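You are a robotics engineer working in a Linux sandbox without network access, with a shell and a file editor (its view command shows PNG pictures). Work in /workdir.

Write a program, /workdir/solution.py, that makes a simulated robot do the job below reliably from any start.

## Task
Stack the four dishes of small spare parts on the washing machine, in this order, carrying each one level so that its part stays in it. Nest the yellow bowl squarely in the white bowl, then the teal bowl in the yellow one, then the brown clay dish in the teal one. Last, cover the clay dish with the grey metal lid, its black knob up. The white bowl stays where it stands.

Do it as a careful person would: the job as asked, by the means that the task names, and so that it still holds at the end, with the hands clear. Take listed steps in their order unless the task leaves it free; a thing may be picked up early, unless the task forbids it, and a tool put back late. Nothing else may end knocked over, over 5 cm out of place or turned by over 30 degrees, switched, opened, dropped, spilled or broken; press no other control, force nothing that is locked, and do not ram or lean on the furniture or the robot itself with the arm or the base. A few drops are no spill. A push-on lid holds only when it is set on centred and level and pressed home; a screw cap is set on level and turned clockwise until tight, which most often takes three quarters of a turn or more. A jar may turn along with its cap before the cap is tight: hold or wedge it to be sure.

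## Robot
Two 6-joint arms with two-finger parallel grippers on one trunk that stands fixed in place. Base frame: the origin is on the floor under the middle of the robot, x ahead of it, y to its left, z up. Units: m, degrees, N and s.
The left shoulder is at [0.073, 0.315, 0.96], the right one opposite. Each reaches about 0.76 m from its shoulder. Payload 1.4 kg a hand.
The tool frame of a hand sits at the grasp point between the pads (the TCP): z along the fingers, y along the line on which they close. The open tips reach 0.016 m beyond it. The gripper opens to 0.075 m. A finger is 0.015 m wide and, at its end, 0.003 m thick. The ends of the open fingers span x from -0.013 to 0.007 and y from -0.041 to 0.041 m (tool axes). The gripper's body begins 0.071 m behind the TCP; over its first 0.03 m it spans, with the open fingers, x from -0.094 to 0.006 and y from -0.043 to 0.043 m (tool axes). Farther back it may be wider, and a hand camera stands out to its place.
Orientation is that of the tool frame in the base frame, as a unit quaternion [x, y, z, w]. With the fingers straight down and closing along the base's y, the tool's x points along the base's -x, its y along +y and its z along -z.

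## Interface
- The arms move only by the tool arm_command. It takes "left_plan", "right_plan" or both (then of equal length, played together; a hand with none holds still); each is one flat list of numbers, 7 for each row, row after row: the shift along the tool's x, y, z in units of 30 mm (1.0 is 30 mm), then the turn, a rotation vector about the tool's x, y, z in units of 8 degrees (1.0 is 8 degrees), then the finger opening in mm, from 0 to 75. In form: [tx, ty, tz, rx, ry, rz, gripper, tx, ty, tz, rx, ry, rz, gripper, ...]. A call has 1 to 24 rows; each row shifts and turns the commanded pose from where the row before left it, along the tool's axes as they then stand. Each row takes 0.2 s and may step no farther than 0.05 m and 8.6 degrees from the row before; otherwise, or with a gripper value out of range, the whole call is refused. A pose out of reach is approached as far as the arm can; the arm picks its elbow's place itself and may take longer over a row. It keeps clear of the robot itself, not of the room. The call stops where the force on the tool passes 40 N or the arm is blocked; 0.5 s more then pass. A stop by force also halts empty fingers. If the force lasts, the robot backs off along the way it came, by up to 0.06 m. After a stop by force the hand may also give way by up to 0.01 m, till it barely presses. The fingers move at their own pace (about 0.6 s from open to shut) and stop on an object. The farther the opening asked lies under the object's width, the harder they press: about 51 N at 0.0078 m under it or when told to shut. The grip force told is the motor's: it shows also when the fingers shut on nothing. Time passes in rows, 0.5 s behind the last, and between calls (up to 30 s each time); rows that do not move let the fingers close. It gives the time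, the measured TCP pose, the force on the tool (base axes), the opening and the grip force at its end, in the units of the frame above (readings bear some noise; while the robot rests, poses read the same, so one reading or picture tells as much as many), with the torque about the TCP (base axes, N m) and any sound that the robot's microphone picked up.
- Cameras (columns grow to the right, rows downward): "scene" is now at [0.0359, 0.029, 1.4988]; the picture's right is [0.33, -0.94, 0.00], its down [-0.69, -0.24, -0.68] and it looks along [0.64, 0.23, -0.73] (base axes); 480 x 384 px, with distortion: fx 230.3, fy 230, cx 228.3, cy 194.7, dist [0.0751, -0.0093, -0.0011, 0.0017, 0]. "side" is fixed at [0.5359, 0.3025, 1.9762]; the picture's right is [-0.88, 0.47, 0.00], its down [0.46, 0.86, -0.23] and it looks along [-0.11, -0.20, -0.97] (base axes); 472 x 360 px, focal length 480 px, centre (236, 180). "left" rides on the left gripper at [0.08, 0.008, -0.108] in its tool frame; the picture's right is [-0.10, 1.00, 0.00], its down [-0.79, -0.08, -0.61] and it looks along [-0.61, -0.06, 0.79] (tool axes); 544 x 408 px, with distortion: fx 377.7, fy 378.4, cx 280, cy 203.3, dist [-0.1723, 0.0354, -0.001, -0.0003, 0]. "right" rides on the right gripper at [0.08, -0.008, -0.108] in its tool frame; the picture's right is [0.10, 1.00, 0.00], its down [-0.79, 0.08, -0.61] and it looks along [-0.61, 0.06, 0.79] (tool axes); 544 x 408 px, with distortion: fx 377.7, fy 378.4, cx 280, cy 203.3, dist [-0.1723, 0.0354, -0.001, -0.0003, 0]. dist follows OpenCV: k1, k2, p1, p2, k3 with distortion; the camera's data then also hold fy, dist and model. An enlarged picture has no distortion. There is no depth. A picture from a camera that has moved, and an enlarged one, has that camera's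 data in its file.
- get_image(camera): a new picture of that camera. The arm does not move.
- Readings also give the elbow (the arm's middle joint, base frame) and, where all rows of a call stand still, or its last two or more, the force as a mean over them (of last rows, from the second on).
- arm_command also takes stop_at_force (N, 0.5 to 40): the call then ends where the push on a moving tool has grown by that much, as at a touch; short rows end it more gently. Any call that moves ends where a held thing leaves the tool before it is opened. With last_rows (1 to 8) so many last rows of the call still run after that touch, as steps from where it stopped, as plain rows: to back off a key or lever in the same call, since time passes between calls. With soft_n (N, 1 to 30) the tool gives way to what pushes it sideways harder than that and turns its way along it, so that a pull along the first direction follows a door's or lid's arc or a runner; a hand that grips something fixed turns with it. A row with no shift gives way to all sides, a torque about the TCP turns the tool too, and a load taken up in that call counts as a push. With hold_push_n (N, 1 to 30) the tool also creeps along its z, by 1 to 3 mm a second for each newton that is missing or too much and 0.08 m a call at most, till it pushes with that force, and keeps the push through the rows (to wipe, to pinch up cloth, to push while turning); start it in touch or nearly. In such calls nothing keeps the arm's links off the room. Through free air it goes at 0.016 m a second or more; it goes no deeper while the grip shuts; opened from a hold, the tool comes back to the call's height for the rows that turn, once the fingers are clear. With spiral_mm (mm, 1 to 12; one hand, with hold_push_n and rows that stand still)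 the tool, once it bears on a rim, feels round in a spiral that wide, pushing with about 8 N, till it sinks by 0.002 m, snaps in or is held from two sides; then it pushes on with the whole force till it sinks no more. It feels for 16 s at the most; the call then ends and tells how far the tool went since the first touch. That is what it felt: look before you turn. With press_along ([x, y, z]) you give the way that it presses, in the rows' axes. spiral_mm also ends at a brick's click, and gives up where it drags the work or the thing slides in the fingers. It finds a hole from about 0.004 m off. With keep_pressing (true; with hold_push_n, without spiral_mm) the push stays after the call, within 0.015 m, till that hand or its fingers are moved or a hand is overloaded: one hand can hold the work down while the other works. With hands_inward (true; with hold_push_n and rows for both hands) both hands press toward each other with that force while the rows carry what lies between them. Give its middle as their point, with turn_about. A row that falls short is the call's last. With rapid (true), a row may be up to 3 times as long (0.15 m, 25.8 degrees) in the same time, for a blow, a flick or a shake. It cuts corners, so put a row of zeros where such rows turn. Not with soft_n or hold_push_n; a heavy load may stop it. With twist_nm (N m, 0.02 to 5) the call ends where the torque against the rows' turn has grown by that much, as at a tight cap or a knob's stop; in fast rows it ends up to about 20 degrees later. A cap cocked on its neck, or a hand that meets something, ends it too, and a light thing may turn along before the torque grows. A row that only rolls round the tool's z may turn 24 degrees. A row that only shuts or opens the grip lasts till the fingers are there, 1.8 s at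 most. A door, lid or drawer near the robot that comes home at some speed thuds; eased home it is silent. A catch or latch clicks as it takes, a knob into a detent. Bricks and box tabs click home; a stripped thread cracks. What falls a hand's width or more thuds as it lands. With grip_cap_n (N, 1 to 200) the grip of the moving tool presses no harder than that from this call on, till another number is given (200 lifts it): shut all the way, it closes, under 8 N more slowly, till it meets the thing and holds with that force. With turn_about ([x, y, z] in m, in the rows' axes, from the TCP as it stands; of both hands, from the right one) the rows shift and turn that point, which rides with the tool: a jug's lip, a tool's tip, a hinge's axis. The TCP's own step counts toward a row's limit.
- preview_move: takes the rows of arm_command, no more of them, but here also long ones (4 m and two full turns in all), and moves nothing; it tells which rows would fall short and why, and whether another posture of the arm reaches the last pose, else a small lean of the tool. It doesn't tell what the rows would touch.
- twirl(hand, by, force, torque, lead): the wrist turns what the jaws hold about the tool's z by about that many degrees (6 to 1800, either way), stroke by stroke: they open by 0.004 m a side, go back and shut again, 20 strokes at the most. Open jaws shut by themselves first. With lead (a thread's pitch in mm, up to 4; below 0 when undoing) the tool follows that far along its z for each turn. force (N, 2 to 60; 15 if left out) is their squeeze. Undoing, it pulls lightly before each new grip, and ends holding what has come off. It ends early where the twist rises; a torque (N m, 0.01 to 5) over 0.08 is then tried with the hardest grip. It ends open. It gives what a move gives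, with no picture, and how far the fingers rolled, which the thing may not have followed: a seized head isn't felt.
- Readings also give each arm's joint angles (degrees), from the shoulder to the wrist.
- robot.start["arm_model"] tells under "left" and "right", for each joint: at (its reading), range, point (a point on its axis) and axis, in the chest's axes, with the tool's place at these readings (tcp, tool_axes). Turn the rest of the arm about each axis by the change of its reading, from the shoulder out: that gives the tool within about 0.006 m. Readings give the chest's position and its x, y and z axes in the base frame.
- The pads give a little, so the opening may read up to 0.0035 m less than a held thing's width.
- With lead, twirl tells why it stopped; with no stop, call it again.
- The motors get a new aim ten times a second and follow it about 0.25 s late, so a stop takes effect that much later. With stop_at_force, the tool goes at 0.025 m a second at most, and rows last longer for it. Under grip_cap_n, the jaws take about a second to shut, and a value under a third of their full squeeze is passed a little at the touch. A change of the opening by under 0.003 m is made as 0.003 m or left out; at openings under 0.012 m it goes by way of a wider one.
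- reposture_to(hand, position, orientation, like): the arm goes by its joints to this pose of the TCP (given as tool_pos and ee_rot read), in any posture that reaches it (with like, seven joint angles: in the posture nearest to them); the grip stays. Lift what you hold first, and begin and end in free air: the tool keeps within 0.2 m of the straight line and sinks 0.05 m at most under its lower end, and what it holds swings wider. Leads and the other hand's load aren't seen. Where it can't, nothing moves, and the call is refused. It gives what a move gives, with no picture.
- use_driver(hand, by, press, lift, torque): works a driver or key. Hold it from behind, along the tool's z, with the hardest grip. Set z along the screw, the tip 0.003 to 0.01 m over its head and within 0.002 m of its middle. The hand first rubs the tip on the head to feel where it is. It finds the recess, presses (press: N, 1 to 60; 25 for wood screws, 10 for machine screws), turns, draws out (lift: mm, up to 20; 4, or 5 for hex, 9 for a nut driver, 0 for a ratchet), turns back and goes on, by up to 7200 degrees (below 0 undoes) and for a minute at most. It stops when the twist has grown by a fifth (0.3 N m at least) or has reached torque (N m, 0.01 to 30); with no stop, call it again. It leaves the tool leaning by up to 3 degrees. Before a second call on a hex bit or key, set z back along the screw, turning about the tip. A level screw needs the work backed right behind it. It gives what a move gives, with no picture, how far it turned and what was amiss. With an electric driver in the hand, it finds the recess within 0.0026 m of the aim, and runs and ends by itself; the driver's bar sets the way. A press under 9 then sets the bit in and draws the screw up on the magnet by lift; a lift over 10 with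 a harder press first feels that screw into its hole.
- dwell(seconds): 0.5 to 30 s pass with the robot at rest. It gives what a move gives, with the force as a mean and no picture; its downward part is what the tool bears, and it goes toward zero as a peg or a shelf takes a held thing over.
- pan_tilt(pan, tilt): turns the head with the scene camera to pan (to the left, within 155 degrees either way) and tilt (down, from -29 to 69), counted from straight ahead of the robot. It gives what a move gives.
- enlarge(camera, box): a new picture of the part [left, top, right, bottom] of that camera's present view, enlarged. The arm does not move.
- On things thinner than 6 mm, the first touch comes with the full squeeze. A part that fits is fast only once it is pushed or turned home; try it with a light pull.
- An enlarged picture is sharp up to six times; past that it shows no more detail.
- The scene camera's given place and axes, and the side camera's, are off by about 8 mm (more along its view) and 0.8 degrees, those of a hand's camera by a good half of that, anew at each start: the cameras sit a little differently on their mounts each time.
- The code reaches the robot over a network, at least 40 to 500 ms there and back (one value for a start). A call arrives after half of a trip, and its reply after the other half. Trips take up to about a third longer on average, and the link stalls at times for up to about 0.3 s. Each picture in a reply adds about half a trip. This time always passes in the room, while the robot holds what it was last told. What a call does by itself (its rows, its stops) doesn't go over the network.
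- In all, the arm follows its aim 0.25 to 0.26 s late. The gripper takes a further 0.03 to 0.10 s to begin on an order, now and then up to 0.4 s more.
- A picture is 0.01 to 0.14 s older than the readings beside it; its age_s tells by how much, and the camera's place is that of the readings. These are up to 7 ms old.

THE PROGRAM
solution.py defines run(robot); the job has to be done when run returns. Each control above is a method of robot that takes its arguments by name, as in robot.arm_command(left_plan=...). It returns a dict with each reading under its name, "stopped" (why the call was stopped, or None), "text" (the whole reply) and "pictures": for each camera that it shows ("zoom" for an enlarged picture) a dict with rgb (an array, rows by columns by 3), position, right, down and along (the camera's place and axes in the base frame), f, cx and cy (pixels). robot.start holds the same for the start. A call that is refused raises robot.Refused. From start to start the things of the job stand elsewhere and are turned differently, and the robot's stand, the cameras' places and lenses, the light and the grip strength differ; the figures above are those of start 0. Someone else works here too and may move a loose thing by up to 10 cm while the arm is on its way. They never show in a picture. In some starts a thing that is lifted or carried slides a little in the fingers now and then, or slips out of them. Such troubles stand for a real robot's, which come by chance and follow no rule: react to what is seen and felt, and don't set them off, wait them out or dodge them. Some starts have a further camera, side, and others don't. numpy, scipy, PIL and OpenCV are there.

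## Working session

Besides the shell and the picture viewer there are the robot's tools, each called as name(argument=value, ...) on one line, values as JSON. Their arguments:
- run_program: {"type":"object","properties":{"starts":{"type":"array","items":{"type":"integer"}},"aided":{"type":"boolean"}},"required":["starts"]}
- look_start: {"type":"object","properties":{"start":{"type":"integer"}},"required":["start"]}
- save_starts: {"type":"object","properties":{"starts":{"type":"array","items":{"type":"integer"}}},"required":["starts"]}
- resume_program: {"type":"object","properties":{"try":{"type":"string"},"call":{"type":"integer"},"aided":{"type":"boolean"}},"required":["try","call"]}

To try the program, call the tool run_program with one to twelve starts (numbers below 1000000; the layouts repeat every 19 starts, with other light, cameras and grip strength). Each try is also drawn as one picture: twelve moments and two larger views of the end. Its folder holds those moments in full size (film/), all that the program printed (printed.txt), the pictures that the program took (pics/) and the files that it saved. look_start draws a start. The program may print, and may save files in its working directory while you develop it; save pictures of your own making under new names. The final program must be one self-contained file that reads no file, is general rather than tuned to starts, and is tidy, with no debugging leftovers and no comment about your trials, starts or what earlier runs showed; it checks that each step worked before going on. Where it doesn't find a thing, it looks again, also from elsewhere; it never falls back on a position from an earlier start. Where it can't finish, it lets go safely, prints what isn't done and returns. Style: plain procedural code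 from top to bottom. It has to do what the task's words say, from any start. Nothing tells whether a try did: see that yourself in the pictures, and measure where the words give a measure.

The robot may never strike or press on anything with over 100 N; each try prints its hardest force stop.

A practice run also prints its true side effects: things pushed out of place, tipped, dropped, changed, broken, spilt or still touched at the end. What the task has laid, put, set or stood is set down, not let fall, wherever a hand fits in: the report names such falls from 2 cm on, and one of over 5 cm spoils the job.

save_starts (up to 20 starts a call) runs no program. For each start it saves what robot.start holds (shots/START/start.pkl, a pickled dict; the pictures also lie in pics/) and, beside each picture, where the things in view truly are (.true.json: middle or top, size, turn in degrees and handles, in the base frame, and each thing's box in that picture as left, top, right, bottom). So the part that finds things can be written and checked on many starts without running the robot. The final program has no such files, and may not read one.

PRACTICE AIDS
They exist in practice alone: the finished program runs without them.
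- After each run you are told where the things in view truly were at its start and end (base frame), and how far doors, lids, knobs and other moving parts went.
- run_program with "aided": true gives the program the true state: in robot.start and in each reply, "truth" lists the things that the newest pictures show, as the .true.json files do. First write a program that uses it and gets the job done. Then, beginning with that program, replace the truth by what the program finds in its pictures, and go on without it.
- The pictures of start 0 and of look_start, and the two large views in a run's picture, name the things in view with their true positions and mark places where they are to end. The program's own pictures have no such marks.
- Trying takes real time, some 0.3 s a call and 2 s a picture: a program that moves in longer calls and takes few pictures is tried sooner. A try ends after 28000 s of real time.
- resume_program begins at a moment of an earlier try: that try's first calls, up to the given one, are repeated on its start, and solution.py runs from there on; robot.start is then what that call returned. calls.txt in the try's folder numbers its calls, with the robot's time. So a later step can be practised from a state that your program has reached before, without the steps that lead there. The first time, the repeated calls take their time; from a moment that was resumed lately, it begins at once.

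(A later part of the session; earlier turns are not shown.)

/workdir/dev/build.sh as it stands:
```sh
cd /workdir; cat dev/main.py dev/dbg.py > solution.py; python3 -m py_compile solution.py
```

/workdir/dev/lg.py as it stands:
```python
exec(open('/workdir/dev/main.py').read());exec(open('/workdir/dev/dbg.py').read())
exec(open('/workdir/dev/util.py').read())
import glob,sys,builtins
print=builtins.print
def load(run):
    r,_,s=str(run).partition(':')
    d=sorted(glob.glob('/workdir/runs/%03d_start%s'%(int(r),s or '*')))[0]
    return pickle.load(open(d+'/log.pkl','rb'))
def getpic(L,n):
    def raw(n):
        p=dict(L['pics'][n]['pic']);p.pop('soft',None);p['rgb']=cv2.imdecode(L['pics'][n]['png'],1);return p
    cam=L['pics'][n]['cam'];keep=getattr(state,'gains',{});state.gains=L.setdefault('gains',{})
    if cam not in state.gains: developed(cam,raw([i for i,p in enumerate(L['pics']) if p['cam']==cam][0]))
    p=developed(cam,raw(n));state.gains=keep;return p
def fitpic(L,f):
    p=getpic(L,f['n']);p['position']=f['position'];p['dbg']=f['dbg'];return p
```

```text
truly, parts that move: washing machine start button slides from 0 (shut) to 2 (open) mm: -0 at the start, -0 to -0 on the way, -0 at the end; washing machine soap drawer slides from 0 (shut) to 200 (open) mm: 0 at the start, 0 to 0 on the way, 0 at the end; tumble dryer start button slides from 0 (shut) to 2 (open) mm: -0 at the start, -0 to -0 on the way, -0 at the end; arm of a red peg turns from 0 (shut) to 22 (open) degrees: -0 at the start, -0 to -0 on the way, -0 at the end; washing machine program dial turns from 0 (shut) to 315 (open) degrees: -0 at the start, -0 to -0 on the way, -0 at the end; washing machine power button slides from 0 (shut) to 2 (open) mm: -0 at the start, -0 to -0 on the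 way, -0 at the end; arm of a yellow peg turns from 0 (shut) to 22 (open) degrees: -0 at the start, -0 to -0 on the way, -0 at the end; arm of a blue peg turns from 0 (shut) to 22 (open) degrees: -0 at the start, -0 to -0 on the way, -0 at the end
The clay dish: it slipped out of the fingers.
Not done: the part of the clay dish doesn't show in it.

start 89: the program ran to its end; ended at 514 s after 335 calls; force stops 0; side effects: none; picture: runs/034_start89/film.png
truly, at the start (base frame, m): plastic bowl middle [0.421, 0.25, 0.883], turned 90.0 degrees; breakfast bowl top [0.481, 0.05, 0.855], turned 90.0 degrees; plastic bowl middle [0.601, -0.14, 0.883], turned 90.0 degrees; mill bowl top [0.421, 0.25, 0.855], turned 90.0 degrees; clay bowl middle [0.601, 0.23, 0.878], turned 90.0 degrees; fruit bowl top [0.601, -0.14, 0.855], turned 90.0 degrees; pot lid middle [0.421, -0.16, 0.873], turned 90.0 degrees; coat button middle [0.421, 0.25, 0.857], turned 90.0 degrees; clothes peg middle [0.433, 0.42, 0.855], turned 121.0 degrees; arm of a red peg middle [0.441, 0.427, 0.855], turned to -0.0 degrees (shut 0.0, open 22.0); washing machine start button middle [0.354, -0.225, 0.76], slid to -0.0 (shut 0.0, open 0.002); washing machine soap drawer middle [0.437, 0.216, 0.77], slid to 0.0 (shut 0.0, open 0.2); arm of a yellow peg middle [0.532, 0.421, 0.855], turned to -0.0 degrees (shut 0.0, open 22.0); clothes peg middle [0.529, 0.432, 0.855], turned 4.0 degrees; clothes peg middle [0.456, 0.48, 0.855], turned 113.0 degrees; arm of a blue peg middle [0.465, 0.486, 0.855], turned to -0.0 degrees (shut 0.0, open 22.0)
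truly, at the end (base frame, m): plastic bowl middle [0.482, 0.053, 0.906], turned 70.0 degrees; breakfast bowl top [0.481, 0.053, 0.855], turned 90.0 degrees; plastic bowl middle [0.481, 0.053, 0.939], turned 152.0 degrees; mill bowl top [0.483, 0.052, 0.878], turned 70.0 degrees; clay bowl middle [0.48, 0.054, 0.975], turned 66.0 degrees; fruit bowl top [0.481, 0.053, 0.91], turned 152.0 degrees; pot lid middle [0.479, 0.059, 1.026], turned 102.0 degrees; clothes peg middle [0.416, 0.524, 0.855], turned 53.0 degrees; arm of a yellow peg middle [0.426, 0.519, 0.855], turned to -0.0 degrees (shut 0.0, open 22.0); clothes peg middle [0.431, 0.585, 0.855], turned -164.0 degrees; arm of a pink peg middle [0.426, 0.595, 0.855], turned to -0.0 degrees (shut 0.0, open 22.0); clothes peg middle [0.456, 0.48, 0.855], turned 113.0 degrees; arm of a blue peg middle [0.465, 0.486, 0.855], turned to -0.0 degrees (shut 0.0, open 22.0); arm of a pink peg middle [0.415, 0.632, 0.855], turned to -0.0 degrees (shut 0.0, open 22.0); clothes peg middle [0.415, 0.643, 0.855], turned -10.0 degrees; clothes peg middle [0.433, 0.42, 0.855], turned 121.0 degrees
truly, parts that move: arm of a red peg turns from 0 (shut) to 22 (open) degrees: -0 at the start, -0 to -0 on the way, -0 at the end; washing machine start button slides from 0 (shut) to 2 (open) mm: -0 at the start, -0 to -0 on the way, -0 at the end; washing machine soap drawer slides from 0 (shut) to 200 (open) mm: 0 at the start, 0 to 0 on the way, 0 at the end; arm of a yellow peg turns from 0 (shut) to 22 (open) degrees: -0 at the start, -0 to -0 on the way, -0 at the end; arm of a blue peg turns from 0 (shut) to 22 (open) degrees: -0 at the start, -0 to -0 on the way, -0 at the end; washing machine power button slides from 0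 (shut) to 2 (open) mm: -0 at the start, -0 to -0 on the way, -0 at the end; arm of a pink peg turns from 0 (shut) to 22 (open) degrees: -0 at the start, -0 to -0 on the way, -0 at the end; arm of a pink peg turns from 0 (shut) to 22 (open) degrees: -0 at the start, -0 to -0 on the way, -0 at the end
The teal bowl: it slipped out of the fingers.
The lid: it slipped out of the fingers.
The lid: it slipped out of the fingers.
Done: the dishes are stacked and covered.

start 90: the program ran to its end; ended at 303 s after 262 calls; force stops 0; side effects: none; picture: runs/034_start90/film.png
truly, at the start (base frame, m): plastic bowl middle [0.55, 0.316, 0.883], turned 90.0 degrees; breakfast bowl top [0.61, 0.116, 0.855], turned 90.0 degrees; plastic bowl middle [0.73, -0.074, 0.883], turned 90.0 degrees; mill bowl top [0.55, 0.316, 0.855], turned 90.0 degrees; clay bowl middle [0.73, 0.296, 0.878], turned 90.0 degrees; fruit bowl top [0.73, -0.074, 0.855], turned 90.0 degrees; pot lid middle [0.534, -0.071, 0.873], turned 104.0 degrees; tumble dryer power button middle [0.434, 0.62, 0.76], slid to -0.0 (shut 0.0, open 0.002); tumble dryer start button middle [0.434, 0.515, 0.76], slid to -0.0 (shut 0.0, open 0.002); washing machine start button middle [0.454, -0.125, 0.76], slid to -0.0 (shut 0.0, open 0.002); clothes peg middle [0.516, 0.624, 0.855], turned 53.0 degrees; arm of a yellow peg middle [0.526, 0.619, 0.855], turned to -0.0 degrees (shut 0.0, open 22.0); clothes peg middle [0.533, 0.52, 0.855], turned 121.0 degrees; arm of a red peg middle [0.541, 0.527, 0.855], turned to -0.0 degrees (shut 0.0, open 22.0); tumble dryer program dial middle [0.426, 0.775, 0.776], turned to -0.0 degrees (shut 0.0, open 315.0); clothes peg middle [0.531, 0.685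, 0.855], turned -164.0 degrees
truly, at the end (base frame, m): plastic bowl middle [0.612, 0.118, 0.905], turned 67.0 degrees; breakfast bowl top [0.612, 0.118, 0.855], turned 89.0 degrees; plastic bowl middle [0.612, 0.118, 0.936], turned 97.0 degrees; mill bowl top [0.612, 0.117, 0.877], turned 67.0 degrees; clay bowl middle [0.613, 0.118, 0.973], turned 79.0 degrees; fruit bowl top [0.613, 0.117, 0.908], turned 97.0 degrees; pot lid middle [0.612, 0.121, 1.024], turned 124.0 degrees; clothes peg middle [0.533, 0.52, 0.855], turned 121.0 degrees; arm of a red peg middle [0.541, 0.527, 0.855], turned to -0.0 degrees (shut 0.0, open 22.0); clothes peg middle [0.516, 0.624, 0.855], turned 53.0 degrees; arm of a yellow peg middle [0.526, 0.619, 0.855], turned to -0.0 degrees (shut 0.0, open 22.0); clothes peg middle [0.556, 0.58, 0.855], turned 113.0 degrees; arm of a blue peg middle [0.565, 0.586, 0.855], turned to -0.0 degrees (shut 0.0, open 22.0); clothes peg middle [0.531, 0.685, 0.855], turned -164.0 degrees; arm of a pink peg middle [0.526, 0.695, 0.855], turned to -0.0 degrees (shut 0.0, open 22.0); arm of a green peg middle [0.621, 0.571, 0.855], turned to -0.0 degrees (shut 0.0, open 22.0)
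truly, parts that move: tumble dryer power button slides from 0 (shut) to 2 (open) mm: -0 at the start, -0 to -0 on the way, -0 at the end; tumble dryer start button slides from 0 (shut) to 2 (open) mm: -0 at the start, -0 to -0 on the way, -0 at the end; washing machine start button slides from 0 (shut) to 2 (open) mm: -0 at the start, -0 to -0 on the way, -0 at the end; arm of a yellow peg turns from 0 (shut) to 22 (open) degrees: -0 at the start, -0 to -0 on the way, -0 at the end; arm of a red peg turns from 0 (shut) to 22 (open) degrees: -0 at the start, -0 to -0 on the way, -0 at the end; tumble dryer program dial turns from 0 (shut) to 315 (open) degrees: -0 at the start, -0 to -0 on the way, -0 at the end; arm of a pink peg turns from 0 (shut) to 22 (open) degrees: -0 at the start, -0 to -0 on the way, -0 at the end; arm of a blue peg turns from 0 (shut) to 22 (open) degrees: -0 at the start, -0 to -0 on the way, -0 at the end
Done: the dishes are stacked and covered.

start 91: the program ran to its end; ended at 386 s after 311 calls; force stops 0; side effects: reel tipped; picture: runs/034_start91/film.png
truly, at the start (base frame, m): plastic bowl middle [0.5, 0.213, 0.883], turned 90.0 degrees; breakfast bowl top [0.56, 0.013, 0.855], turned 90.0 degrees; plastic bowl middle [0.68, -0.177, 0.883], turned 90.0 degrees; mill bowl top [0.5, 0.213, 0.855], turned 90.0 degrees; clay bowl middle [0.68, 0.193, 0.878], turned 90.0 degrees; fruit bowl top [0.68, -0.177, 0.855], turned 90.0 degrees; pot lid middle [0.5, -0.197, 0.873], turned 90.0 degrees; coat button middle [0.5, 0.213, 0.857], turned 90.0 degrees; washing machine start button middle [0.404, -0.225, 0.76], slid to -0.0 (shut 0.0, open 0.002); clothes peg middle [0.483, 0.42, 0.855], turned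 121.0 degrees; arm of a red peg middle [0.491, 0.427, 0.855], turned to -0.0 degrees (shut 0.0, open 22.0); washing machine soap drawer middle [0.487, 0.216, 0.77], slid to 0.0 (shut 0.0, open 0.2); tumble dryer start button middle [0.384, 0.415, 0.76], slid to -0.0 (shut 0.0, open 0.002); clothes peg middle [0.506, 0.48, 0.855], turned 113.0 degrees; washing machine power button middle [0.404, -0.12, 0.76], slid to -0.0 (shut 0.0, open 0.002); arm of a blue peg middle [0.515, 0.486, 0.855], turned to -0.0 degrees (shut 0.0, open 22.0)
truly, at the end (base frame, m): plastic bowl middle [0.561, 0.013, 0.905], turned 68.0 degrees; breakfast bowl top [0.56, 0.013, 0.855], turned 90.0 degrees; plastic bowl middle [0.56, 0.013, 0.932], turned 104.0 degrees; mill bowl top [0.562, 0.013, 0.877], turned 68.0 degrees; clay bowl middle [0.555, 0.014, 0.966], turned 109.0 degrees; fruit bowl top [0.561, 0.013, 0.904], turned 104.0 degrees; pot lid middle [0.558, 0.015, 1.017], turned 111.0 degrees; clothes peg middle [0.466, 0.524, 0.855], turned 53.0 degrees; arm of a yellow peg middle [0.476, 0.519, 0.855], turned to -0.0 degrees (shut 0.0, open 22.0); clothes peg middle [0.481, 0.585, 0.855], turned -164.0 degrees; arm of a pink peg middle [0.476, 0.595, 0.855], turned to -0.0 degrees (shut 0.0, open 22.0); arm of a pink peg middle [0.465, 0.632, 0.855], turned to -0.0 degrees (shut 0.0, open 22.0); clothes peg middle [0.506, 0.48, 0.855], turned 113.0 degrees; clothes peg middle [0.465, 0.643, 0.855], turned -10.0 degrees; arm of a blue peg middle [0.515, 0.486, 0.855], turned to -0.0 degrees (shut 0.0, open 22.0); clothes peg middle [0.483, 0.42, 0.855], turned 121.0 degrees
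truly, parts that move: washing machine start button slides from 0 (shut) to 2 (open) mm: -0 at the start, -0 to -0 on the way, -0 at the end; arm of a red peg turns from 0 (shut) to 22 (open) degrees: -0 at the start, -0 to -0 on the way, -0 at the end; washing machine soap drawer slides from 0 (shut) to 200 (open) mm: 0 at the start, 0 to 0 on the way, 0 at the end; tumble dryer start button slides from 0 (shut) to 2 (open) mm: -0 at the start, -0 to -0 on the way, -0 at the end; washing machine power button slides from 0 (shut) to 2 (open) mm: -0 at the start, -0 to -0 on the way, -0 at the end; arm of a blue peg turns from 0 (shut) to 22 (open) degrees: -0 at the start, -0 to -0 on the way, -0 at the end; arm of a yellow peg turns from 0 (shut) to 22 (open) degrees: -0 at the start, -0 to -0 on the way, -0 at the end; arm of a green peg turns from 0 (shut) to 22 (open) degrees: -0 at the start, -0 to -0 on the way, -0 at the end
The clay dish: it slipped out of the fingers.
The clay dish: it slipped out of the fingers.
Done: the dishes are stacked and covered.

start 92: the program ran to its end; ended at 507 s after 352 calls; force stops 0; side effects: none; picture: runs/034_start92/film.png
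truly, at the start (base frame, m): plastic bowl middle [0.544, 0.25, 0.883], turned 90.0 degrees; breakfast bowl top [0.604, 0.05, 0.855], turned 90.0 degrees; plastic bowl middle [0.724, -0.14, 0.883], turned 90.0 degrees; mill bowl top [0.544, 0.25, 0.855], turned 90.0 degrees; clay bowl middle [0.724, 0.23, 0.878], turned 90.0 degrees; fruit bowl top [0.724, -0.14, 0.855], turned 90.0 degrees; pot lid middle [0.514, -0.186, 0.873], turned 0.0 degrees; washing machine start button middle [0.404, -0.225, 0.76], slid to -0.0 (shut 0.0, open 0.002); clothes peg middle [0.483, 0.42, 0.855], turned 121.0 degrees; coat button middle [0.544, 0.25, 0.857], turned 90.0 degrees; arm of a red peg middle [0.491, 0.427, 0.855], turned to -0.0 degrees (shut 0.0, open 22.0); washing machine soap drawer middle [0.487, 0.216, 0.77], slid to 0.0 (shut 0.0, open 0.2); tumble dryer start button middle [0.384, 0.415, 0.76], slid to -0.0 (shut 0.0, open 0.002); clothes peg middle [0.506, 0.48, 0.855], turned 113.0 degrees; washing machine power button middle [0.404, -0.12, 0.76], slid to -0.0 (shut 0.0, open 0.002); arm of a blue peg middle [0.515, 0.486, 0.855], turned to -0.0 degrees (shut 0.0, open 22.0)
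truly, at the end (base frame, m): plastic bowl middle [0.603, 0.052, 0.904], turned 73.0 degrees; breakfast bowl top [0.603, 0.052, 0.855], turned 86.0 degrees; plastic bowl middle [0.603, 0.052, 0.931], turned 109.0 degrees; mill bowl top [0.603, 0.052, 0.876], turned 73.0 degrees; clay bowl middle [0.599, 0.052, 0.967], turned 37.0 degrees; fruit bowl top [0.604, 0.052, 0.903], turned 109.0 degrees; pot lid middle [0.604, 0.05, 1.018], turned 36.0 degrees; clothes peg middle [0.466, 0.524, 0.855], turned 53.0 degrees; arm of a yellow peg middle [0.476, 0.519, 0.855], turned to -0.0 degrees (shut 0.0, open 22.0); clothes peg middle [0.481, 0.585, 0.855], turned -164.0 degrees; arm of a pink peg middle [0.476, 0.595, 0.855], turned to -0.0 degrees (shut 0.0, open 22.0); clothes peg middle [0.506, 0.48, 0.855], turned 113.0 degrees; arm of a pink peg middle [0.465, 0.632, 0.855], turned to -0.0 degrees (shut 0.0, open 22.0); arm of a blue peg middle [0.515, 0.486, 0.855], turned to -0.0 degrees (shut 0.0, open 22.0); clothes peg middle [0.465, 0.643, 0.855], turned -10.0 degrees; clothes peg middle [0.483, 0.42, 0.855], turned 121.0 degrees
truly, parts that move: washing machine start button slides from 0 (shut) to 2 (open) mm: -0 at the start, -0 to -0 on the way, -0 at the end; arm of a red peg turns from 0 (shut) to 22 (open) degrees: -0 at the start, -0 to -0 on the way, -0 at the end; washing machine soap drawer slides from 0 (shut) to 200 (open) mm: 0 at the start, 0 to 0 on the way, 0 at the end; tumble dryer start button slides from 0 (shut) to 2 (open) mm: -0 at the start, -0 to -0 on the way, -0 at the end; washing machine power button slides from 0 (shut) to 2 (open) mm: -0 at the start, -0 to -0 on the way, -0 at the end; arm of a blue peg turns from 0 (shut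) to 22 (open) degrees: -0 at the start, -0 to -0 on the way, -0 at the end; arm of a yellow peg turns from 0 (shut) to 22 (open) degrees: -0 at the start, -0 to -0 on the way, -0 at the end; arm of a pink peg turns from 0 (shut) to 22 (open) degrees: -0 at the start, -0 to -0 on the way, -0 at the end
The lid: it slipped out of the fingers.
Done: the dishes are stacked and covered.

start 93: the program ran to its end; ended at 395 s after 322 calls; force stops 0; side effects: none; picture: runs/034_start93/film.png
truly, at the start (base frame, m): plastic bowl middle [0.55, 0.329, 0.883], turned 90.0 degrees; breakfast bowl top [0.61, 0.129, 0.855], turned 90.0 degrees; plastic bowl middle [0.73, -0.061, 0.883], turned 90.0 degrees; mill bowl top [0.55, 0.329, 0.855], turned 90.0 degrees; clay bowl middle [0.73, 0.309, 0.878], turned 90.0 degrees; fruit bowl top [0.73, -0.061, 0.855], turned 90.0 degrees; pot lid middle [0.55, -0.081, 0.873], turned 90.0 degrees; tumble dryer power button middle [0.434, 0.62, 0.76], slid to -0.0 (shut 0.0, open 0.002); tumble dryer start button middle [0.434, 0.515, 0.76], slid to -0.0 (shut 0.0, open 0.002); washing machine start button middle [0.454, -0.125, 0.76], slid to -0.0 (shut 0.0, open 0.002); clothes peg middle [0.516, 0.624, 0.855], turned 53.0 degrees; clothes peg middle [0.533, 0.52, 0.855], turned 121.0 degrees; tumble dryer program dial middle [0.426, 0.775, 0.776], turned to -0.0 degrees (shut 0.0, open 315.0); arm of a red peg middle [0.541, 0.527, 0.855], turned to -0.0 degrees (shut 0.0, open 22.0); clothes peg middle [0.531, 0.685, 0.855], turned -164.0 degrees; arm of a pink peg middle [0.526, 0.695, 0.855], turned to -0.0 degrees (shut 0.0, open 22.0)
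truly, at the end (base frame, m): plastic bowl middle [0.614, 0.131, 0.906], turned 75.0 degrees; breakfast bowl top [0.613, 0.131, 0.855], turned 93.0 degrees; plastic bowl middle [0.613, 0.131, 0.933], turned 111.0 degrees; mill bowl top [0.615, 0.131, 0.878], turned 75.0 degrees; clay bowl middle [0.61, 0.132, 0.97], turned 64.0 degrees; fruit bowl top [0.615, 0.131, 0.905], turned 111.0 degrees; pot lid middle [0.612, 0.133, 1.021], turned 114.0 degrees; clothes peg middle [0.533, 0.52, 0.855], turned 121.0 degrees; arm of a red peg middle [0.541, 0.527, 0.855], turned to -0.0 degrees (shut 0.0, open 22.0); clothes peg middle [0.516, 0.624, 0.855], turned 53.0 degrees; clothes peg middle [0.556, 0.58, 0.855], turned 113.0 degrees; arm of a blue peg middle [0.565, 0.586, 0.855], turned to -0.0 degrees (shut 0.0, open 22.0); clothes peg middle [0.531, 0.685, 0.855], turned -164.0 degrees; arm of a pink peg middle [0.526, 0.695, 0.855], turned to -0.0 degrees (shut 0.0, open 22.0); arm of a green peg middle [0.621, 0.571, 0.855], turned to -0.0 degrees (shut 0.0, open 22.0); arm of a pink peg middle [0.515, 0.732, 0.855], turned to -0.0 degrees (shut 0.0, open 22.0)
truly, parts that move: tumble dryer power button slides from 0 (shut) to 2 (open) mm: -0 at the start, -0 to -0 on the way, -0 at the end; tumble dryer start button slides from 0 (shut) to 2 (open) mm: -0 at the start, -0 to -0 on the way, -0 at the end; washing machine start button slides from 0 (shut) to 2 (open) mm: -0 at the start, -0 to -0 on the way, -0 at the end; tumble dryer program dial turns from 0 (shut) to 315 (open) degrees: -0 at the start, -0 to -0 on the way, -0 at the end; arm of a red peg turns from 0 (shut) to 22 (open) degrees: -0 at the start, -0 to -0 on the way, -0 at the end; arm of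 a pink peg turns from 0 (shut) to 22 (open) degrees: -0 at the start, -0 to -0 on the way, -0 at the end; arm of a blue peg turns from 0 (shut) to 22 (open) degrees: -0 at the start, -0 to -0 on the way, -0 at the end; arm of a yellow peg turns from 0 (shut) to 22 (open) degrees: -0 at the start, -0 to -0 on the way, -0 at the end
The teal bowl: it comes to rest too high.
Done: the dishes are stacked and covered.
```

```bash
cd /workdir && head -c 600 runs/034_start88/calls.txt; echo; ls runs/034_start88 runs/034_start88/pics | head -30; cat dev/slides.py | head -30; cat dev/held.py
```

```text
1 2.3 s arm_command
2 6.9 s arm_command
3 7.9 s arm_command
4 8.2 s get_image
5 10.8 s arm_command
6 15.2 s arm_command
7 16.2 s arm_command
8 16.6 s get_image
9 17.1 s enlarge
10 17.6 s enlarge
11 18.2 s enlarge
12 18.7 s enlarge
13 19.3 s enlarge
14 19.8 s enlarge
15 20.5 s enlarge
16 21.1 s enlarge
17 21.7 s enlarge
18 22.1 s enlarge
19 26.6 s arm_command
20 29.2 s arm_command
21 31.0 s arm_command
22 31.3 s get_image
23 33.9 s arm_command
24 35.1 s arm_command
25 35.4 s get_image
26 37.4 s arm_command
27 37.7 s get_image
28 42.2 s arm_command
29 43.4 s arm_command
30 45.0 s arm_command
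31 
runs/034_start88:
calls.txt
film
film.png
pics
printed.txt
solution.py

runs/034_start88/pics:
000_left.json
000_left.png
000_right.json
000_right.png
000_scene.json
000_scene.png
000_side.json
000_side.png
005_left.json
005_left.png
010_right.json
010_right.png
011_zoom.json
011_zoom.png
012_zoom.json
012_zoom.png
013_zoom.json
013_zoom.png
014_zoom.json
014_zoom.png
015_zoom.json
exec(open('/workdir/dev/lg.py').read())
np.set_printoptions(precision=0,suppress=True,linewidth=220,floatmode='fixed')
for run in sys.argv[1:]:
    L=load(run);p=None;out=[]
    for m in L['moves']:
        cur=None
        if m['width']<.036 and (m['width']<.0125 or .03<m['width']<.0345):
            c=[(np.linalg.norm(np.subtract(t['centre'],m['read'][:3,3])),n) for n,t in m['truth'].items() if n in ORDER[1:] and (n=='lid')==(m['width']>.02)]
            if c and min(c)[0]<.1:
                n=min(c)[1];t=m['truth'][n];cur=(n,apply(np.linalg.inv(m['read']),t['centre'])*1000,m['width']*1000,t)
        if cur and (not p or p[0]!=cur[0]): t0=m['t']
        if cur and p and p[0]==cur[0] and (abs(cur[1]-p[1]).max()>4.2 or abs(cur[2]-p[2])>.35) and m['t']-t0>1.5:
            out.append('%s+%.0f z%.0f d%s w%.1f>%.1f'%(n[0],m['t']-t0,t['centre'][2]*1000-850,cur[1]-p[1],p[2],cur[2]))
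        p=cur
    print(run,' | '.join(out))
exec(open('/workdir/dev/lg.py').read())
np.set_printoptions(precision=0,suppress=True,linewidth=220,floatmode='fixed')
L=load(sys.argv[1]);n=sys.argv[2];part=dict(yellow="button", teal="washer", clay="reel").get(n)
for m in L['moves']:
    t=m['truth'].get(n)
    if t and float(sys.argv[3])<=m['t']<=float(sys.argv[4]):
        p=m['truth'].get(part)
        print(m['t'],'w%.1f'%(m['width']*1000),'tcp-dish',(m['read'][:3,3]-t['centre'])*1000,'z',t['centre'][2],'tilt',t['tilt'],t['yaw'],p and (np.subtract(p['centre'],t['centre'])*1000,p['tilt']))
```

View /workdir/runs/034_start88/film.png

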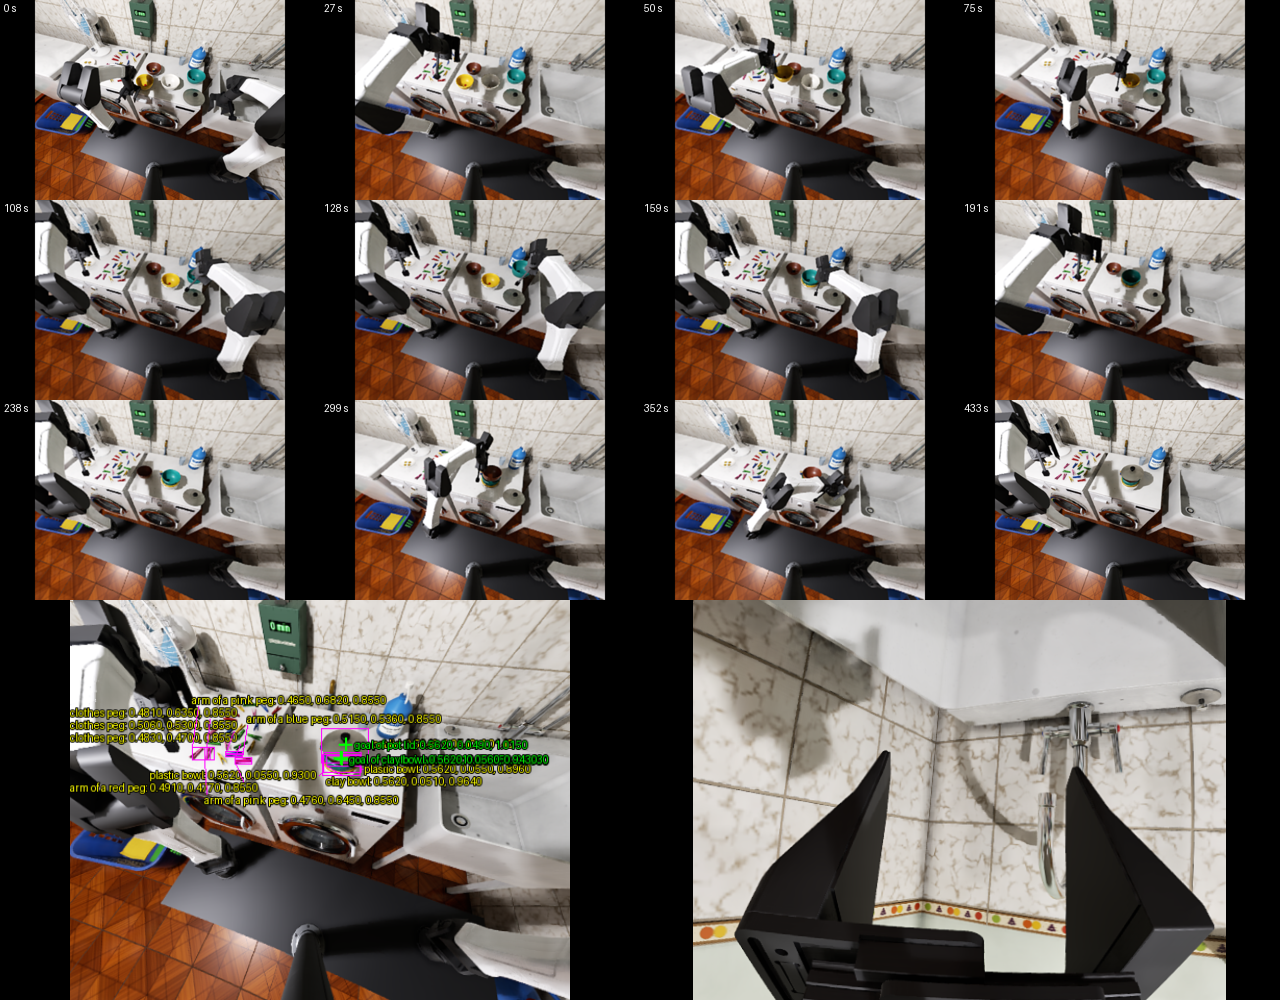

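```bash
cd /workdir && cp solution.py dev/final_v28.py && sh dev/build.sh
```

```text
(no output)
```

run_program(starts=[88,91,87,93], aided=true)

```text
start 88: the program ran to its end; ended at 588 s after 376 calls; force stops 0; side effects: button was pushed out of place; picture: runs/035_start88/film.png
truly, at the start (base frame, m): plastic bowl middle [0.5, 0.252, 0.883], turned 90.0 degrees; breakfast bowl top [0.56, 0.052, 0.855], turned 90.0 degrees; plastic bowl middle [0.68, -0.138, 0.883], turned 90.0 degrees; mill bowl top [0.5, 0.252, 0.855], turned 90.0 degrees; clay bowl middle [0.68, 0.232, 0.878], turned 90.0 degrees; fruit bowl top [0.68, -0.138, 0.855], turned 90.0 degrees; pot lid middle [0.5, -0.158, 0.873], turned 90.0 degrees; washing machine start button middle [0.404, -0.175, 0.76], slid to -0.0 (shut 0.0, open 0.002); coat button middle [0.5, 0.252, 0.857], turned 90.0 degrees; washing machine soap drawer middle [0.487, 0.266, 0.77], slid to 0.0 (shut 0.0, open 0.2); tumble dryer start button middle [0.384, 0.465, 0.76], slid to -0.0 (shut 0.0, open 0.002); clothes peg middle [0.483, 0.47, 0.855], turned 121.0 degrees; arm of a red peg middle [0.491, 0.477, 0.855], turned to -0.0 degrees (shut 0.0, open 22.0); washing machine program dial middle [0.396, 0.085, 0.776], turned to -0.0 degrees (shut 0.0, open 315.0); washing machine power button middle [0.404, -0.07, 0.76], slid to -0.0 (shut 0.0, open 0.002); clothes peg middle [0.506, 0.53, 0.855], turned 113.0 degrees
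truly, at the end (base frame, m): plastic bowl middle [0.561, 0.051, 0.902], turned 42.0 degrees; breakfast bowl top [0.561, 0.052, 0.855], turned 89.0 degrees; plastic bowl middle [0.561, 0.052, 0.928], turned 114.0 degrees; mill bowl top [0.561, 0.051, 0.873], turned 42.0 degrees; clay bowl middle [0.559, 0.052, 0.965], turned 72.0 degrees; fruit bowl top [0.561, 0.051, 0.9], turned 114.0 degrees; pot lid middle [0.564, 0.052, 1.016], turned 78.0 degrees; clothes peg middle [0.466, 0.574, 0.855], turned 53.0 degrees; arm of a yellow peg middle [0.476, 0.569, 0.855], turned to -0.0 degrees (shut 0.0, open 22.0); clothes peg middle [0.483, 0.47, 0.855], turned 121.0 degrees; arm of a red peg middle [0.491, 0.477, 0.855], turned to -0.0 degrees (shut 0.0, open 22.0); clothes peg middle [0.503, 0.536, 0.856], turned 118.0 degrees; arm of a blue peg middle [0.512, 0.543, 0.855], turned to -0.0 degrees (shut 0.0, open 22.0); clothes peg middle [0.481, 0.635, 0.855], turned -164.0 degrees; coat button middle [0.526, 0.482, 0.852], turned 146.0 degrees; arm of a pink peg middle [0.476, 0.645, 0.855], turned to -0.0 degrees (shut 0.0, open 22.0)
truly, parts that move: washing machine start button slides from 0 (shut) to 2 (open) mm: -0 at the start, -0 to -0 on the way, -0 at the end; washing machine soap drawer slides from 0 (shut) to 200 (open) mm: 0 at the start, 0 to 0 on the way, 0 at the end; tumble dryer start button slides from 0 (shut) to 2 (open) mm: -0 at the start, -0 to -0 on the way, -0 at the end; arm of a red peg turns from 0 (shut) to 22 (open) degrees: -0 at the start, -0 to -0 on the way, -0 at the end; washing machine program dial turns from 0 (shut) to 315 (open) degrees: -0 at the start, -0 to -0 on the way, -0 at the end; washing machine power button slides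 from 0 (shut) to 2 (open) mm: -0 at the start, -0 to -0 on the way, -0 at the end; arm of a yellow peg turns from 0 (shut) to 22 (open) degrees: -0 at the start, -0 to -0 on the way, -0 at the end; arm of a blue peg turns from 0 (shut) to 22 (open) degrees: -0 at the start, -0 to -0 on the way, -0 at the end
  !! t 52.6 stopped stopped in row 10 (left hand): the held thing left the tool; the commanded pose is now the measured 
  !! t 52.6 heard thud
The yellow bowl: it slipped out of the fingers.
  !! t 395.5 stopped stopped in row 7 (left hand): the held thing left the tool; the commanded pose is now the measured 
The lid: it slipped out of the fingers.
  !! t 459.2 stopped stopped in row 10 (left hand): the held thing left the tool; the commanded pose is now the measured
The lid: it slipped out of the fingers.
Not done: the part of the yellow bowl doesn't show in it.

start 91: the program ran to its end; ended at 289 s after 249 calls; force stops 0; side effects: none; picture: runs/035_start91/film.png
truly, at the start (base frame, m): plastic bowl middle [0.5, 0.213, 0.883], turned 90.0 degrees; breakfast bowl top [0.56, 0.013, 0.855], turned 90.0 degrees; plastic bowl middle [0.68, -0.177, 0.883], turned 90.0 degrees; mill bowl top [0.5, 0.213, 0.855], turned 90.0 degrees; clay bowl middle [0.68, 0.193, 0.878], turned 90.0 degrees; fruit bowl top [0.68, -0.177, 0.855], turned 90.0 degrees; pot lid middle [0.5, -0.197, 0.873], turned 90.0 degrees; coat button middle [0.5, 0.213, 0.857], turned 90.0 degrees; washing machine start button middle [0.404, -0.225, 0.76], slid to -0.0 (shut 0.0, open 0.002); clothes peg middle [0.483, 0.42, 0.855], turned 121.0 degrees; arm of a red peg middle [0.491, 0.427, 0.855], turned to -0.0 degrees (shut 0.0, open 22.0); washing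 machine soap drawer middle [0.487, 0.216, 0.77], slid to 0.0 (shut 0.0, open 0.2); tumble dryer start button middle [0.384, 0.415, 0.76], slid to -0.0 (shut 0.0, open 0.002); clothes peg middle [0.506, 0.48, 0.855], turned 113.0 degrees; washing machine power button middle [0.404, -0.12, 0.76], slid to -0.0 (shut 0.0, open 0.002); arm of a blue peg middle [0.515, 0.486, 0.855], turned to -0.0 degrees (shut 0.0, open 22.0)
truly, at the end (base frame, m): plastic bowl middle [0.561, 0.012, 0.905], turned 68.0 degrees; breakfast bowl top [0.561, 0.012, 0.855], turned 90.0 degrees; plastic bowl middle [0.561, 0.012, 0.932], turned 104.0 degrees; mill bowl top [0.562, 0.012, 0.877], turned 68.0 degrees; clay bowl middle [0.56, 0.012, 0.969], turned 63.0 degrees; fruit bowl top [0.561, 0.012, 0.903], turned 104.0 degrees; pot lid middle [0.561, 0.013, 1.019], turned 102.0 degrees; clothes peg middle [0.466, 0.524, 0.855], turned 53.0 degrees; arm of a yellow peg middle [0.476, 0.519, 0.855], turned to -0.0 degrees (shut 0.0, open 22.0); clothes peg middle [0.481, 0.585, 0.855], turned -164.0 degrees; arm of a pink peg middle [0.476, 0.595, 0.855], turned to -0.0 degrees (shut 0.0, open 22.0); arm of a pink peg middle [0.465, 0.632, 0.855], turned to -0.0 degrees (shut 0.0, open 22.0); clothes peg middle [0.506, 0.48, 0.855], turned 113.0 degrees; clothes peg middle [0.465, 0.643, 0.855], turned -10.0 degrees; arm of a blue peg middle [0.515, 0.486, 0.855], turned to -0.0 degrees (shut 0.0, open 22.0); clothes peg middle [0.483, 0.42, 0.855], turned 121.0 degrees
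truly, parts that move: washing machine start button slides from 0 (shut) to 2 (open) mm: -0 at the start, -0 to -0 on the way, -0 at the end; arm of a red peg turns from 0 (shut) to 22 (open) degrees: -0 at the start, -0 to -0 on the way, -0 at the end; washing machine soap drawer slides from 0 (shut) to 200 (open) mm: 0 at the start, 0 to 0 on the way, 0 at the end; tumble dryer start button slides from 0 (shut) to 2 (open) mm: -0 at the start, -0 to -0 on the way, -0 at the end; washing machine power button slides from 0 (shut) to 2 (open) mm: -0 at the start, -0 to -0 on the way, -0 at the end; arm of a blue peg turns from 0 (shut) to 22 (open) degrees: -0 at the start, -0 to -0 on the way, -0 at the end; arm of a yellow peg turns from 0 (shut) to 22 (open) degrees: -0 at the start, -0 to -0 on the way, -0 at the end; arm of a green peg turns from 0 (shut) to 22 (open) degrees: -0 at the start, -0 to -0 on the way, -0 at the end
Done: the dishes are stacked and covered.
!! jump lid t 91.9 94.1 [ 0.5   -0.197  0.873] [ 0.488 -0.131  0.873] tool 0.13 -> 0.17

start 87: the program ran to its end; ended at 434 s after 271 calls; force stops 0; side effects: none; picture: runs/035_start87/film.png
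truly, at the start (base frame, m): plastic bowl middle [0.55, 0.26, 0.883], turned 90.0 degrees; breakfast bowl top [0.61, 0.06, 0.855], turned 90.0 degrees; plastic bowl middle [0.73, -0.13, 0.883], turned 90.0 degrees; mill bowl top [0.55, 0.26, 0.855], turned 90.0 degrees; clay bowl middle [0.73, 0.24, 0.878], turned 90.0 degrees; fruit bowl top [0.73, -0.13, 0.855], turned 90.0 degrees; pot lid middle [0.55, -0.15, 0.873], turned 90.0 degrees; coat button middle [0.55, 0.26, 0.857], turned 90.0 degrees; washing machine soap drawer middle [0.537, 0.266, 0.77], slid to 0.0 (shut 0.0, open 0.2); washing machine start button middle [0.454, -0.175, 0.76], slid to -0.0 (shut 0.0, open 0.002); tumble dryer start button middle [0.434, 0.465, 0.76], slid to -0.0 (shut 0.0, open 0.002); clothes peg middle [0.533, 0.47, 0.855], turned 121.0 degrees; arm of a red peg middle [0.541, 0.477, 0.855], turned to -0.0 degrees (shut 0.0, open 22.0); washing machine program dial middle [0.446, 0.085, 0.776], turned to -0.0 degrees (shut 0.0, open 315.0); washing machine power button middle [0.454, -0.07, 0.76], slid to -0.0 (shut 0.0, open 0.002); clothes peg middle [0.556, 0.53, 0.855], turned 113.0 degrees
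truly, at the end (base frame, m): plastic bowl middle [0.614, 0.064, 0.906], turned 76.0 degrees; breakfast bowl top [0.614, 0.064, 0.855], turned 97.0 degrees; plastic bowl middle [0.614, 0.065, 0.933], turned 76.0 degrees; mill bowl top [0.615, 0.064, 0.877], turned 76.0 degrees; clay bowl middle [0.609, 0.064, 0.967], turned 72.0 degrees; fruit bowl top [0.616, 0.065, 0.905], turned 76.0 degrees; pot lid middle [0.615, 0.066, 1.017], turned 110.0 degrees; clothes peg middle [0.516, 0.574, 0.855], turned 53.0 degrees; arm of a yellow peg middle [0.526, 0.569, 0.855], turned to -0.0 degrees (shut 0.0, open 22.0); clothes peg middle [0.533, 0.47, 0.855], turned 121.0 degrees; arm of a red peg middle [0.541, 0.477, 0.855], turned to -0.0 degrees (shut 0.0, open 22.0); clothes peg middle [0.556, 0.53, 0.855], turned 113.0 degrees; arm of a blue peg middle [0.565, 0.536, 0.855], turned to -0.0 degrees (shut 0.0, open 22.0); clothes peg middle [0.531, 0.635, 0.855], turned -164.0 degrees; arm of a pink peg middle [0.526, 0.645, 0.855], turned to -0.0 degrees (shut 0.0, open 22.0); arm of a pink peg middle [0.515, 0.682, 0.855], turned to -0.0 degrees (shut 0.0, open 22.0)
truly, parts that move: washing machine soap drawer slides from 0 (shut) to 200 (open) mm: 0 at the start, 0 to 0 on the way, 0 at the end; washing machine start button slides from 0 (shut) to 2 (open) mm: -0 at the start, -0 to -0 on the way, -0 at the end; tumble dryer start button slides from 0 (shut) to 2 (open) mm: -0 at the start, -0 to -0 on the way, -0 at the end; arm of a red peg turns from 0 (shut) to 22 (open) degrees: -0 at the start, -0 to -0 on the way, -0 at the end; washing machine program dial turns from 0 (shut) to 315 (open) degrees: -0 at the start, -0 to -0 on the way, -0 at the end; washing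 machine power button slides from 0 (shut) to 2 (open) mm: -0 at the start, -0 to -0 on the way, -0 at the end; arm of a yellow peg turns from 0 (shut) to 22 (open) degrees: -0 at the start, -0 to -0 on the way, -0 at the end; arm of a blue peg turns from 0 (shut) to 22 (open) degrees: -0 at the start, -0 to -0 on the way, -0 at the end
Done: the dishes are stacked and covered.

start 93: the program ran to its end; ended at 305 s after 258 calls; force stops 0; side effects: none; picture: runs/035_start93/film.png
truly, at the start (base frame, m): plastic bowl middle [0.55, 0.329, 0.883], turned 90.0 degrees; breakfast bowl top [0.61, 0.129, 0.855], turned 90.0 degrees; plastic bowl middle [0.73, -0.061, 0.883], turned 90.0 degrees; mill bowl top [0.55, 0.329, 0.855], turned 90.0 degrees; clay bowl middle [0.73, 0.309, 0.878], turned 90.0 degrees; fruit bowl top [0.73, -0.061, 0.855], turned 90.0 degrees; pot lid middle [0.55, -0.081, 0.873], turned 90.0 degrees; tumble dryer power button middle [0.434, 0.62, 0.76], slid to -0.0 (shut 0.0, open 0.002); tumble dryer start button middle [0.434, 0.515, 0.76], slid to -0.0 (shut 0.0, open 0.002); washing machine start button middle [0.454, -0.125, 0.76], slid to -0.0 (shut 0.0, open 0.002); clothes peg middle [0.516, 0.624, 0.855], turned 53.0 degrees; clothes peg middle [0.533, 0.52, 0.855], turned 121.0 degrees; tumble dryer program dial middle [0.426, 0.775, 0.776], turned to -0.0 degrees (shut 0.0, open 315.0); arm of a red peg middle [0.541, 0.527, 0.855], turned to -0.0 degrees (shut 0.0, open 22.0); clothes peg middle [0.531, 0.685, 0.855], turned -164.0 degrees; arm of a pink peg middle [0.526, 0.695, 0.855], turned to -0.0 degrees (shut 0.0, open 22.0)
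truly, at the end (base frame, m): plastic bowl middle [0.613, 0.131, 0.904], turned 67.0 degrees; breakfast bowl top [0.612, 0.131, 0.855], turned 90.0 degrees; plastic bowl middle [0.612, 0.132, 0.939], turned 86.0 degrees; mill bowl top [0.614, 0.13, 0.876], turned 67.0 degrees; clay bowl middle [0.61, 0.131, 0.976], turned 66.0 degrees; fruit bowl top [0.613, 0.132, 0.911], turned 86.0 degrees; pot lid middle [0.611, 0.133, 1.027], turned 111.0 degrees; clothes peg middle [0.533, 0.52, 0.855], turned 121.0 degrees; arm of a red peg middle [0.541, 0.527, 0.855], turned to -0.0 degrees (shut 0.0, open 22.0); clothes peg middle [0.516, 0.624, 0.855], turned 53.0 degrees; clothes peg middle [0.556, 0.58, 0.855], turned 113.0 degrees; arm of a blue peg middle [0.565, 0.586, 0.855], turned to -0.0 degrees (shut 0.0, open 22.0); clothes peg middle [0.531, 0.685, 0.855], turned -164.0 degrees; arm of a pink peg middle [0.526, 0.695, 0.855], turned to -0.0 degrees (shut 0.0, open 22.0); arm of a green peg middle [0.621, 0.571, 0.855], turned to -0.0 degrees (shut 0.0, open 22.0); arm of a pink peg middle [0.515, 0.732, 0.855], turned to -0.0 degrees (shut 0.0, open 22.0)
truly, parts that move: tumble dryer power button slides from 0 (shut) to 2 (open) mm: -0 at the start, -0 to -0 on the way, -0 at the end; tumble dryer start button slides from 0 (shut) to 2 (open) mm: -0 at the start, -0 to -0 on the way, -0 at the end; washing machine start button slides from 0 (shut) to 2 (open) mm: -0 at the start, -0 to -0 on the way, -0 at the end; tumble dryer program dial turns from 0 (shut) to 315 (open) degrees: -0 at the start, -0 to -0 on the way, -0 at the end; arm of a red peg turns from 0 (shut) to 22 (open) degrees: -0 at the start, -0 to -0 on the way, -0 at the end; arm of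 a pink peg turns from 0 (shut) to 22 (open) degrees: -0 at the start, -0 to -0 on the way, -0 at the end; arm of a blue peg turns from 0 (shut) to 22 (open) degrees: -0 at the start, -0 to -0 on the way, -0 at the end; arm of a yellow peg turns from 0 (shut) to 22 (open) degrees: -0 at the start, -0 to -0 on the way, -0 at the end
Done: the dishes are stacked and covered.
```

```bash
cd /workdir && python3 dev/held.py 35:88 yellow 40 56; python3 dev/held.py 35:88 lid 385 398;  python3 dev/held.py 35:88 lid 448 462; grep -c . /dev/null; for d in runs/0{18,19,20,21,22,23,24,25,26,28,33,35}_start*; do grep -h "left the tool;" $d/dbg.txt 2>/dev/null | grep -v "^Back" | grep '!!' | awk -v d=$d '{printf "%s:%s ", d, $3}'; done | sed 's/runs\///g'; ls -d runs/0{18,19,20,21,22,23,24,25,26,28,33,35}_start* | wc -l
```

```text
40.0 w44.9 tcp-dish [-28.  60.  36.] z 0.883 tilt 0 90.0 (array([  0.,   0., -26.]), 0)
41.2 w44.9 tcp-dish [-32.  59.  34.] z 0.883 tilt 0 90.0 (array([  0.,   0., -26.]), 0)
46.2 w4.7 tcp-dish [-36.  56.  30.] z 0.885 tilt 2 92.0 (array([  3.,  -3., -26.]), 2)
47.4 w4.3 tcp-dish [-36.  55.  29.] z 0.886 tilt 2 92.0 (array([  4.,  -4., -26.]), 2)
49.0 w4.3 tcp-dish [-35.  56.  30.] z 0.9 tilt 2 92.0 (array([  4.,  -4., -26.]), 2)
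52.6 w0.0 tcp-dish [-45.  20. 123.] z 0.883 tilt 0 92.0 (array([ 15., 195., -31.]), 0)
54.2 w10.9 tcp-dish [-45.  20. 123.] z 0.883 tilt 0 92.0 (array([ 15., 195., -31.]), 0)
55.4 w10.9 tcp-dish [-48.  19. 132.] z 0.883 tilt 0 92.0 (array([ 15., 195., -31.]), 0)
388.9 w33.1 tcp-dish [ 0. -7. 27.] z 0.873 tilt 0 90.0 None
390.1 w32.4 tcp-dish [ 0. -7. 27.] z 0.873 tilt 0 90.0 None
391.7 w32.4 tcp-dish [ 0. -7. 27.] z 0.887 tilt 1 90.0 None
395.5 w0.0 tcp-dish [-3. -1. 70.] z 0.873 tilt 0 90.0 None
397.1 w10.9 tcp-dish [-3. -1. 71.] z 0.873 tilt 0 90.0 None
449.4 w33.1 tcp-dish [ 2. -4. 24.] z 0.873 tilt 0 90.0 None
450.6 w32.8 tcp-dish [ 2. -5. 24.] z 0.873 tilt 0 90.0 None
452.2 w32.8 tcp-dish [ 1. -6. 24.] z 0.881 tilt 1 90.0 None
453.4 w32.8 tcp-dish [ 1. -5. 25.] z 0.892 tilt 0 90.0 None
454.7 w32.4 tcp-dish [ 2. -4. 25.] z 0.887 tilt 2 89.0 None
459.2 w0.0 tcp-dish [-7.  8. 94.] z 0.873 tilt 0 87.0 None
460.8 w10.9 tcp-dish [-7.  8. 94.] z 0.873 tilt 0 87.0 None
0
018_start17:109.3 019_start10:116.4 019_start16:343.6 024_start38:313.1 024_start39:199.5 025_start55:151.3 025_start55:232.4 025_start60:48.1 026_start49:120.4 026_start73:185.5 026_start73:308.2 028_start75:38.8 028_start75:41.3 028_start75:238.0 028_start75:280.7 035_start88:52.6 035_start88:395.5 035_start88:459.2 74
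```

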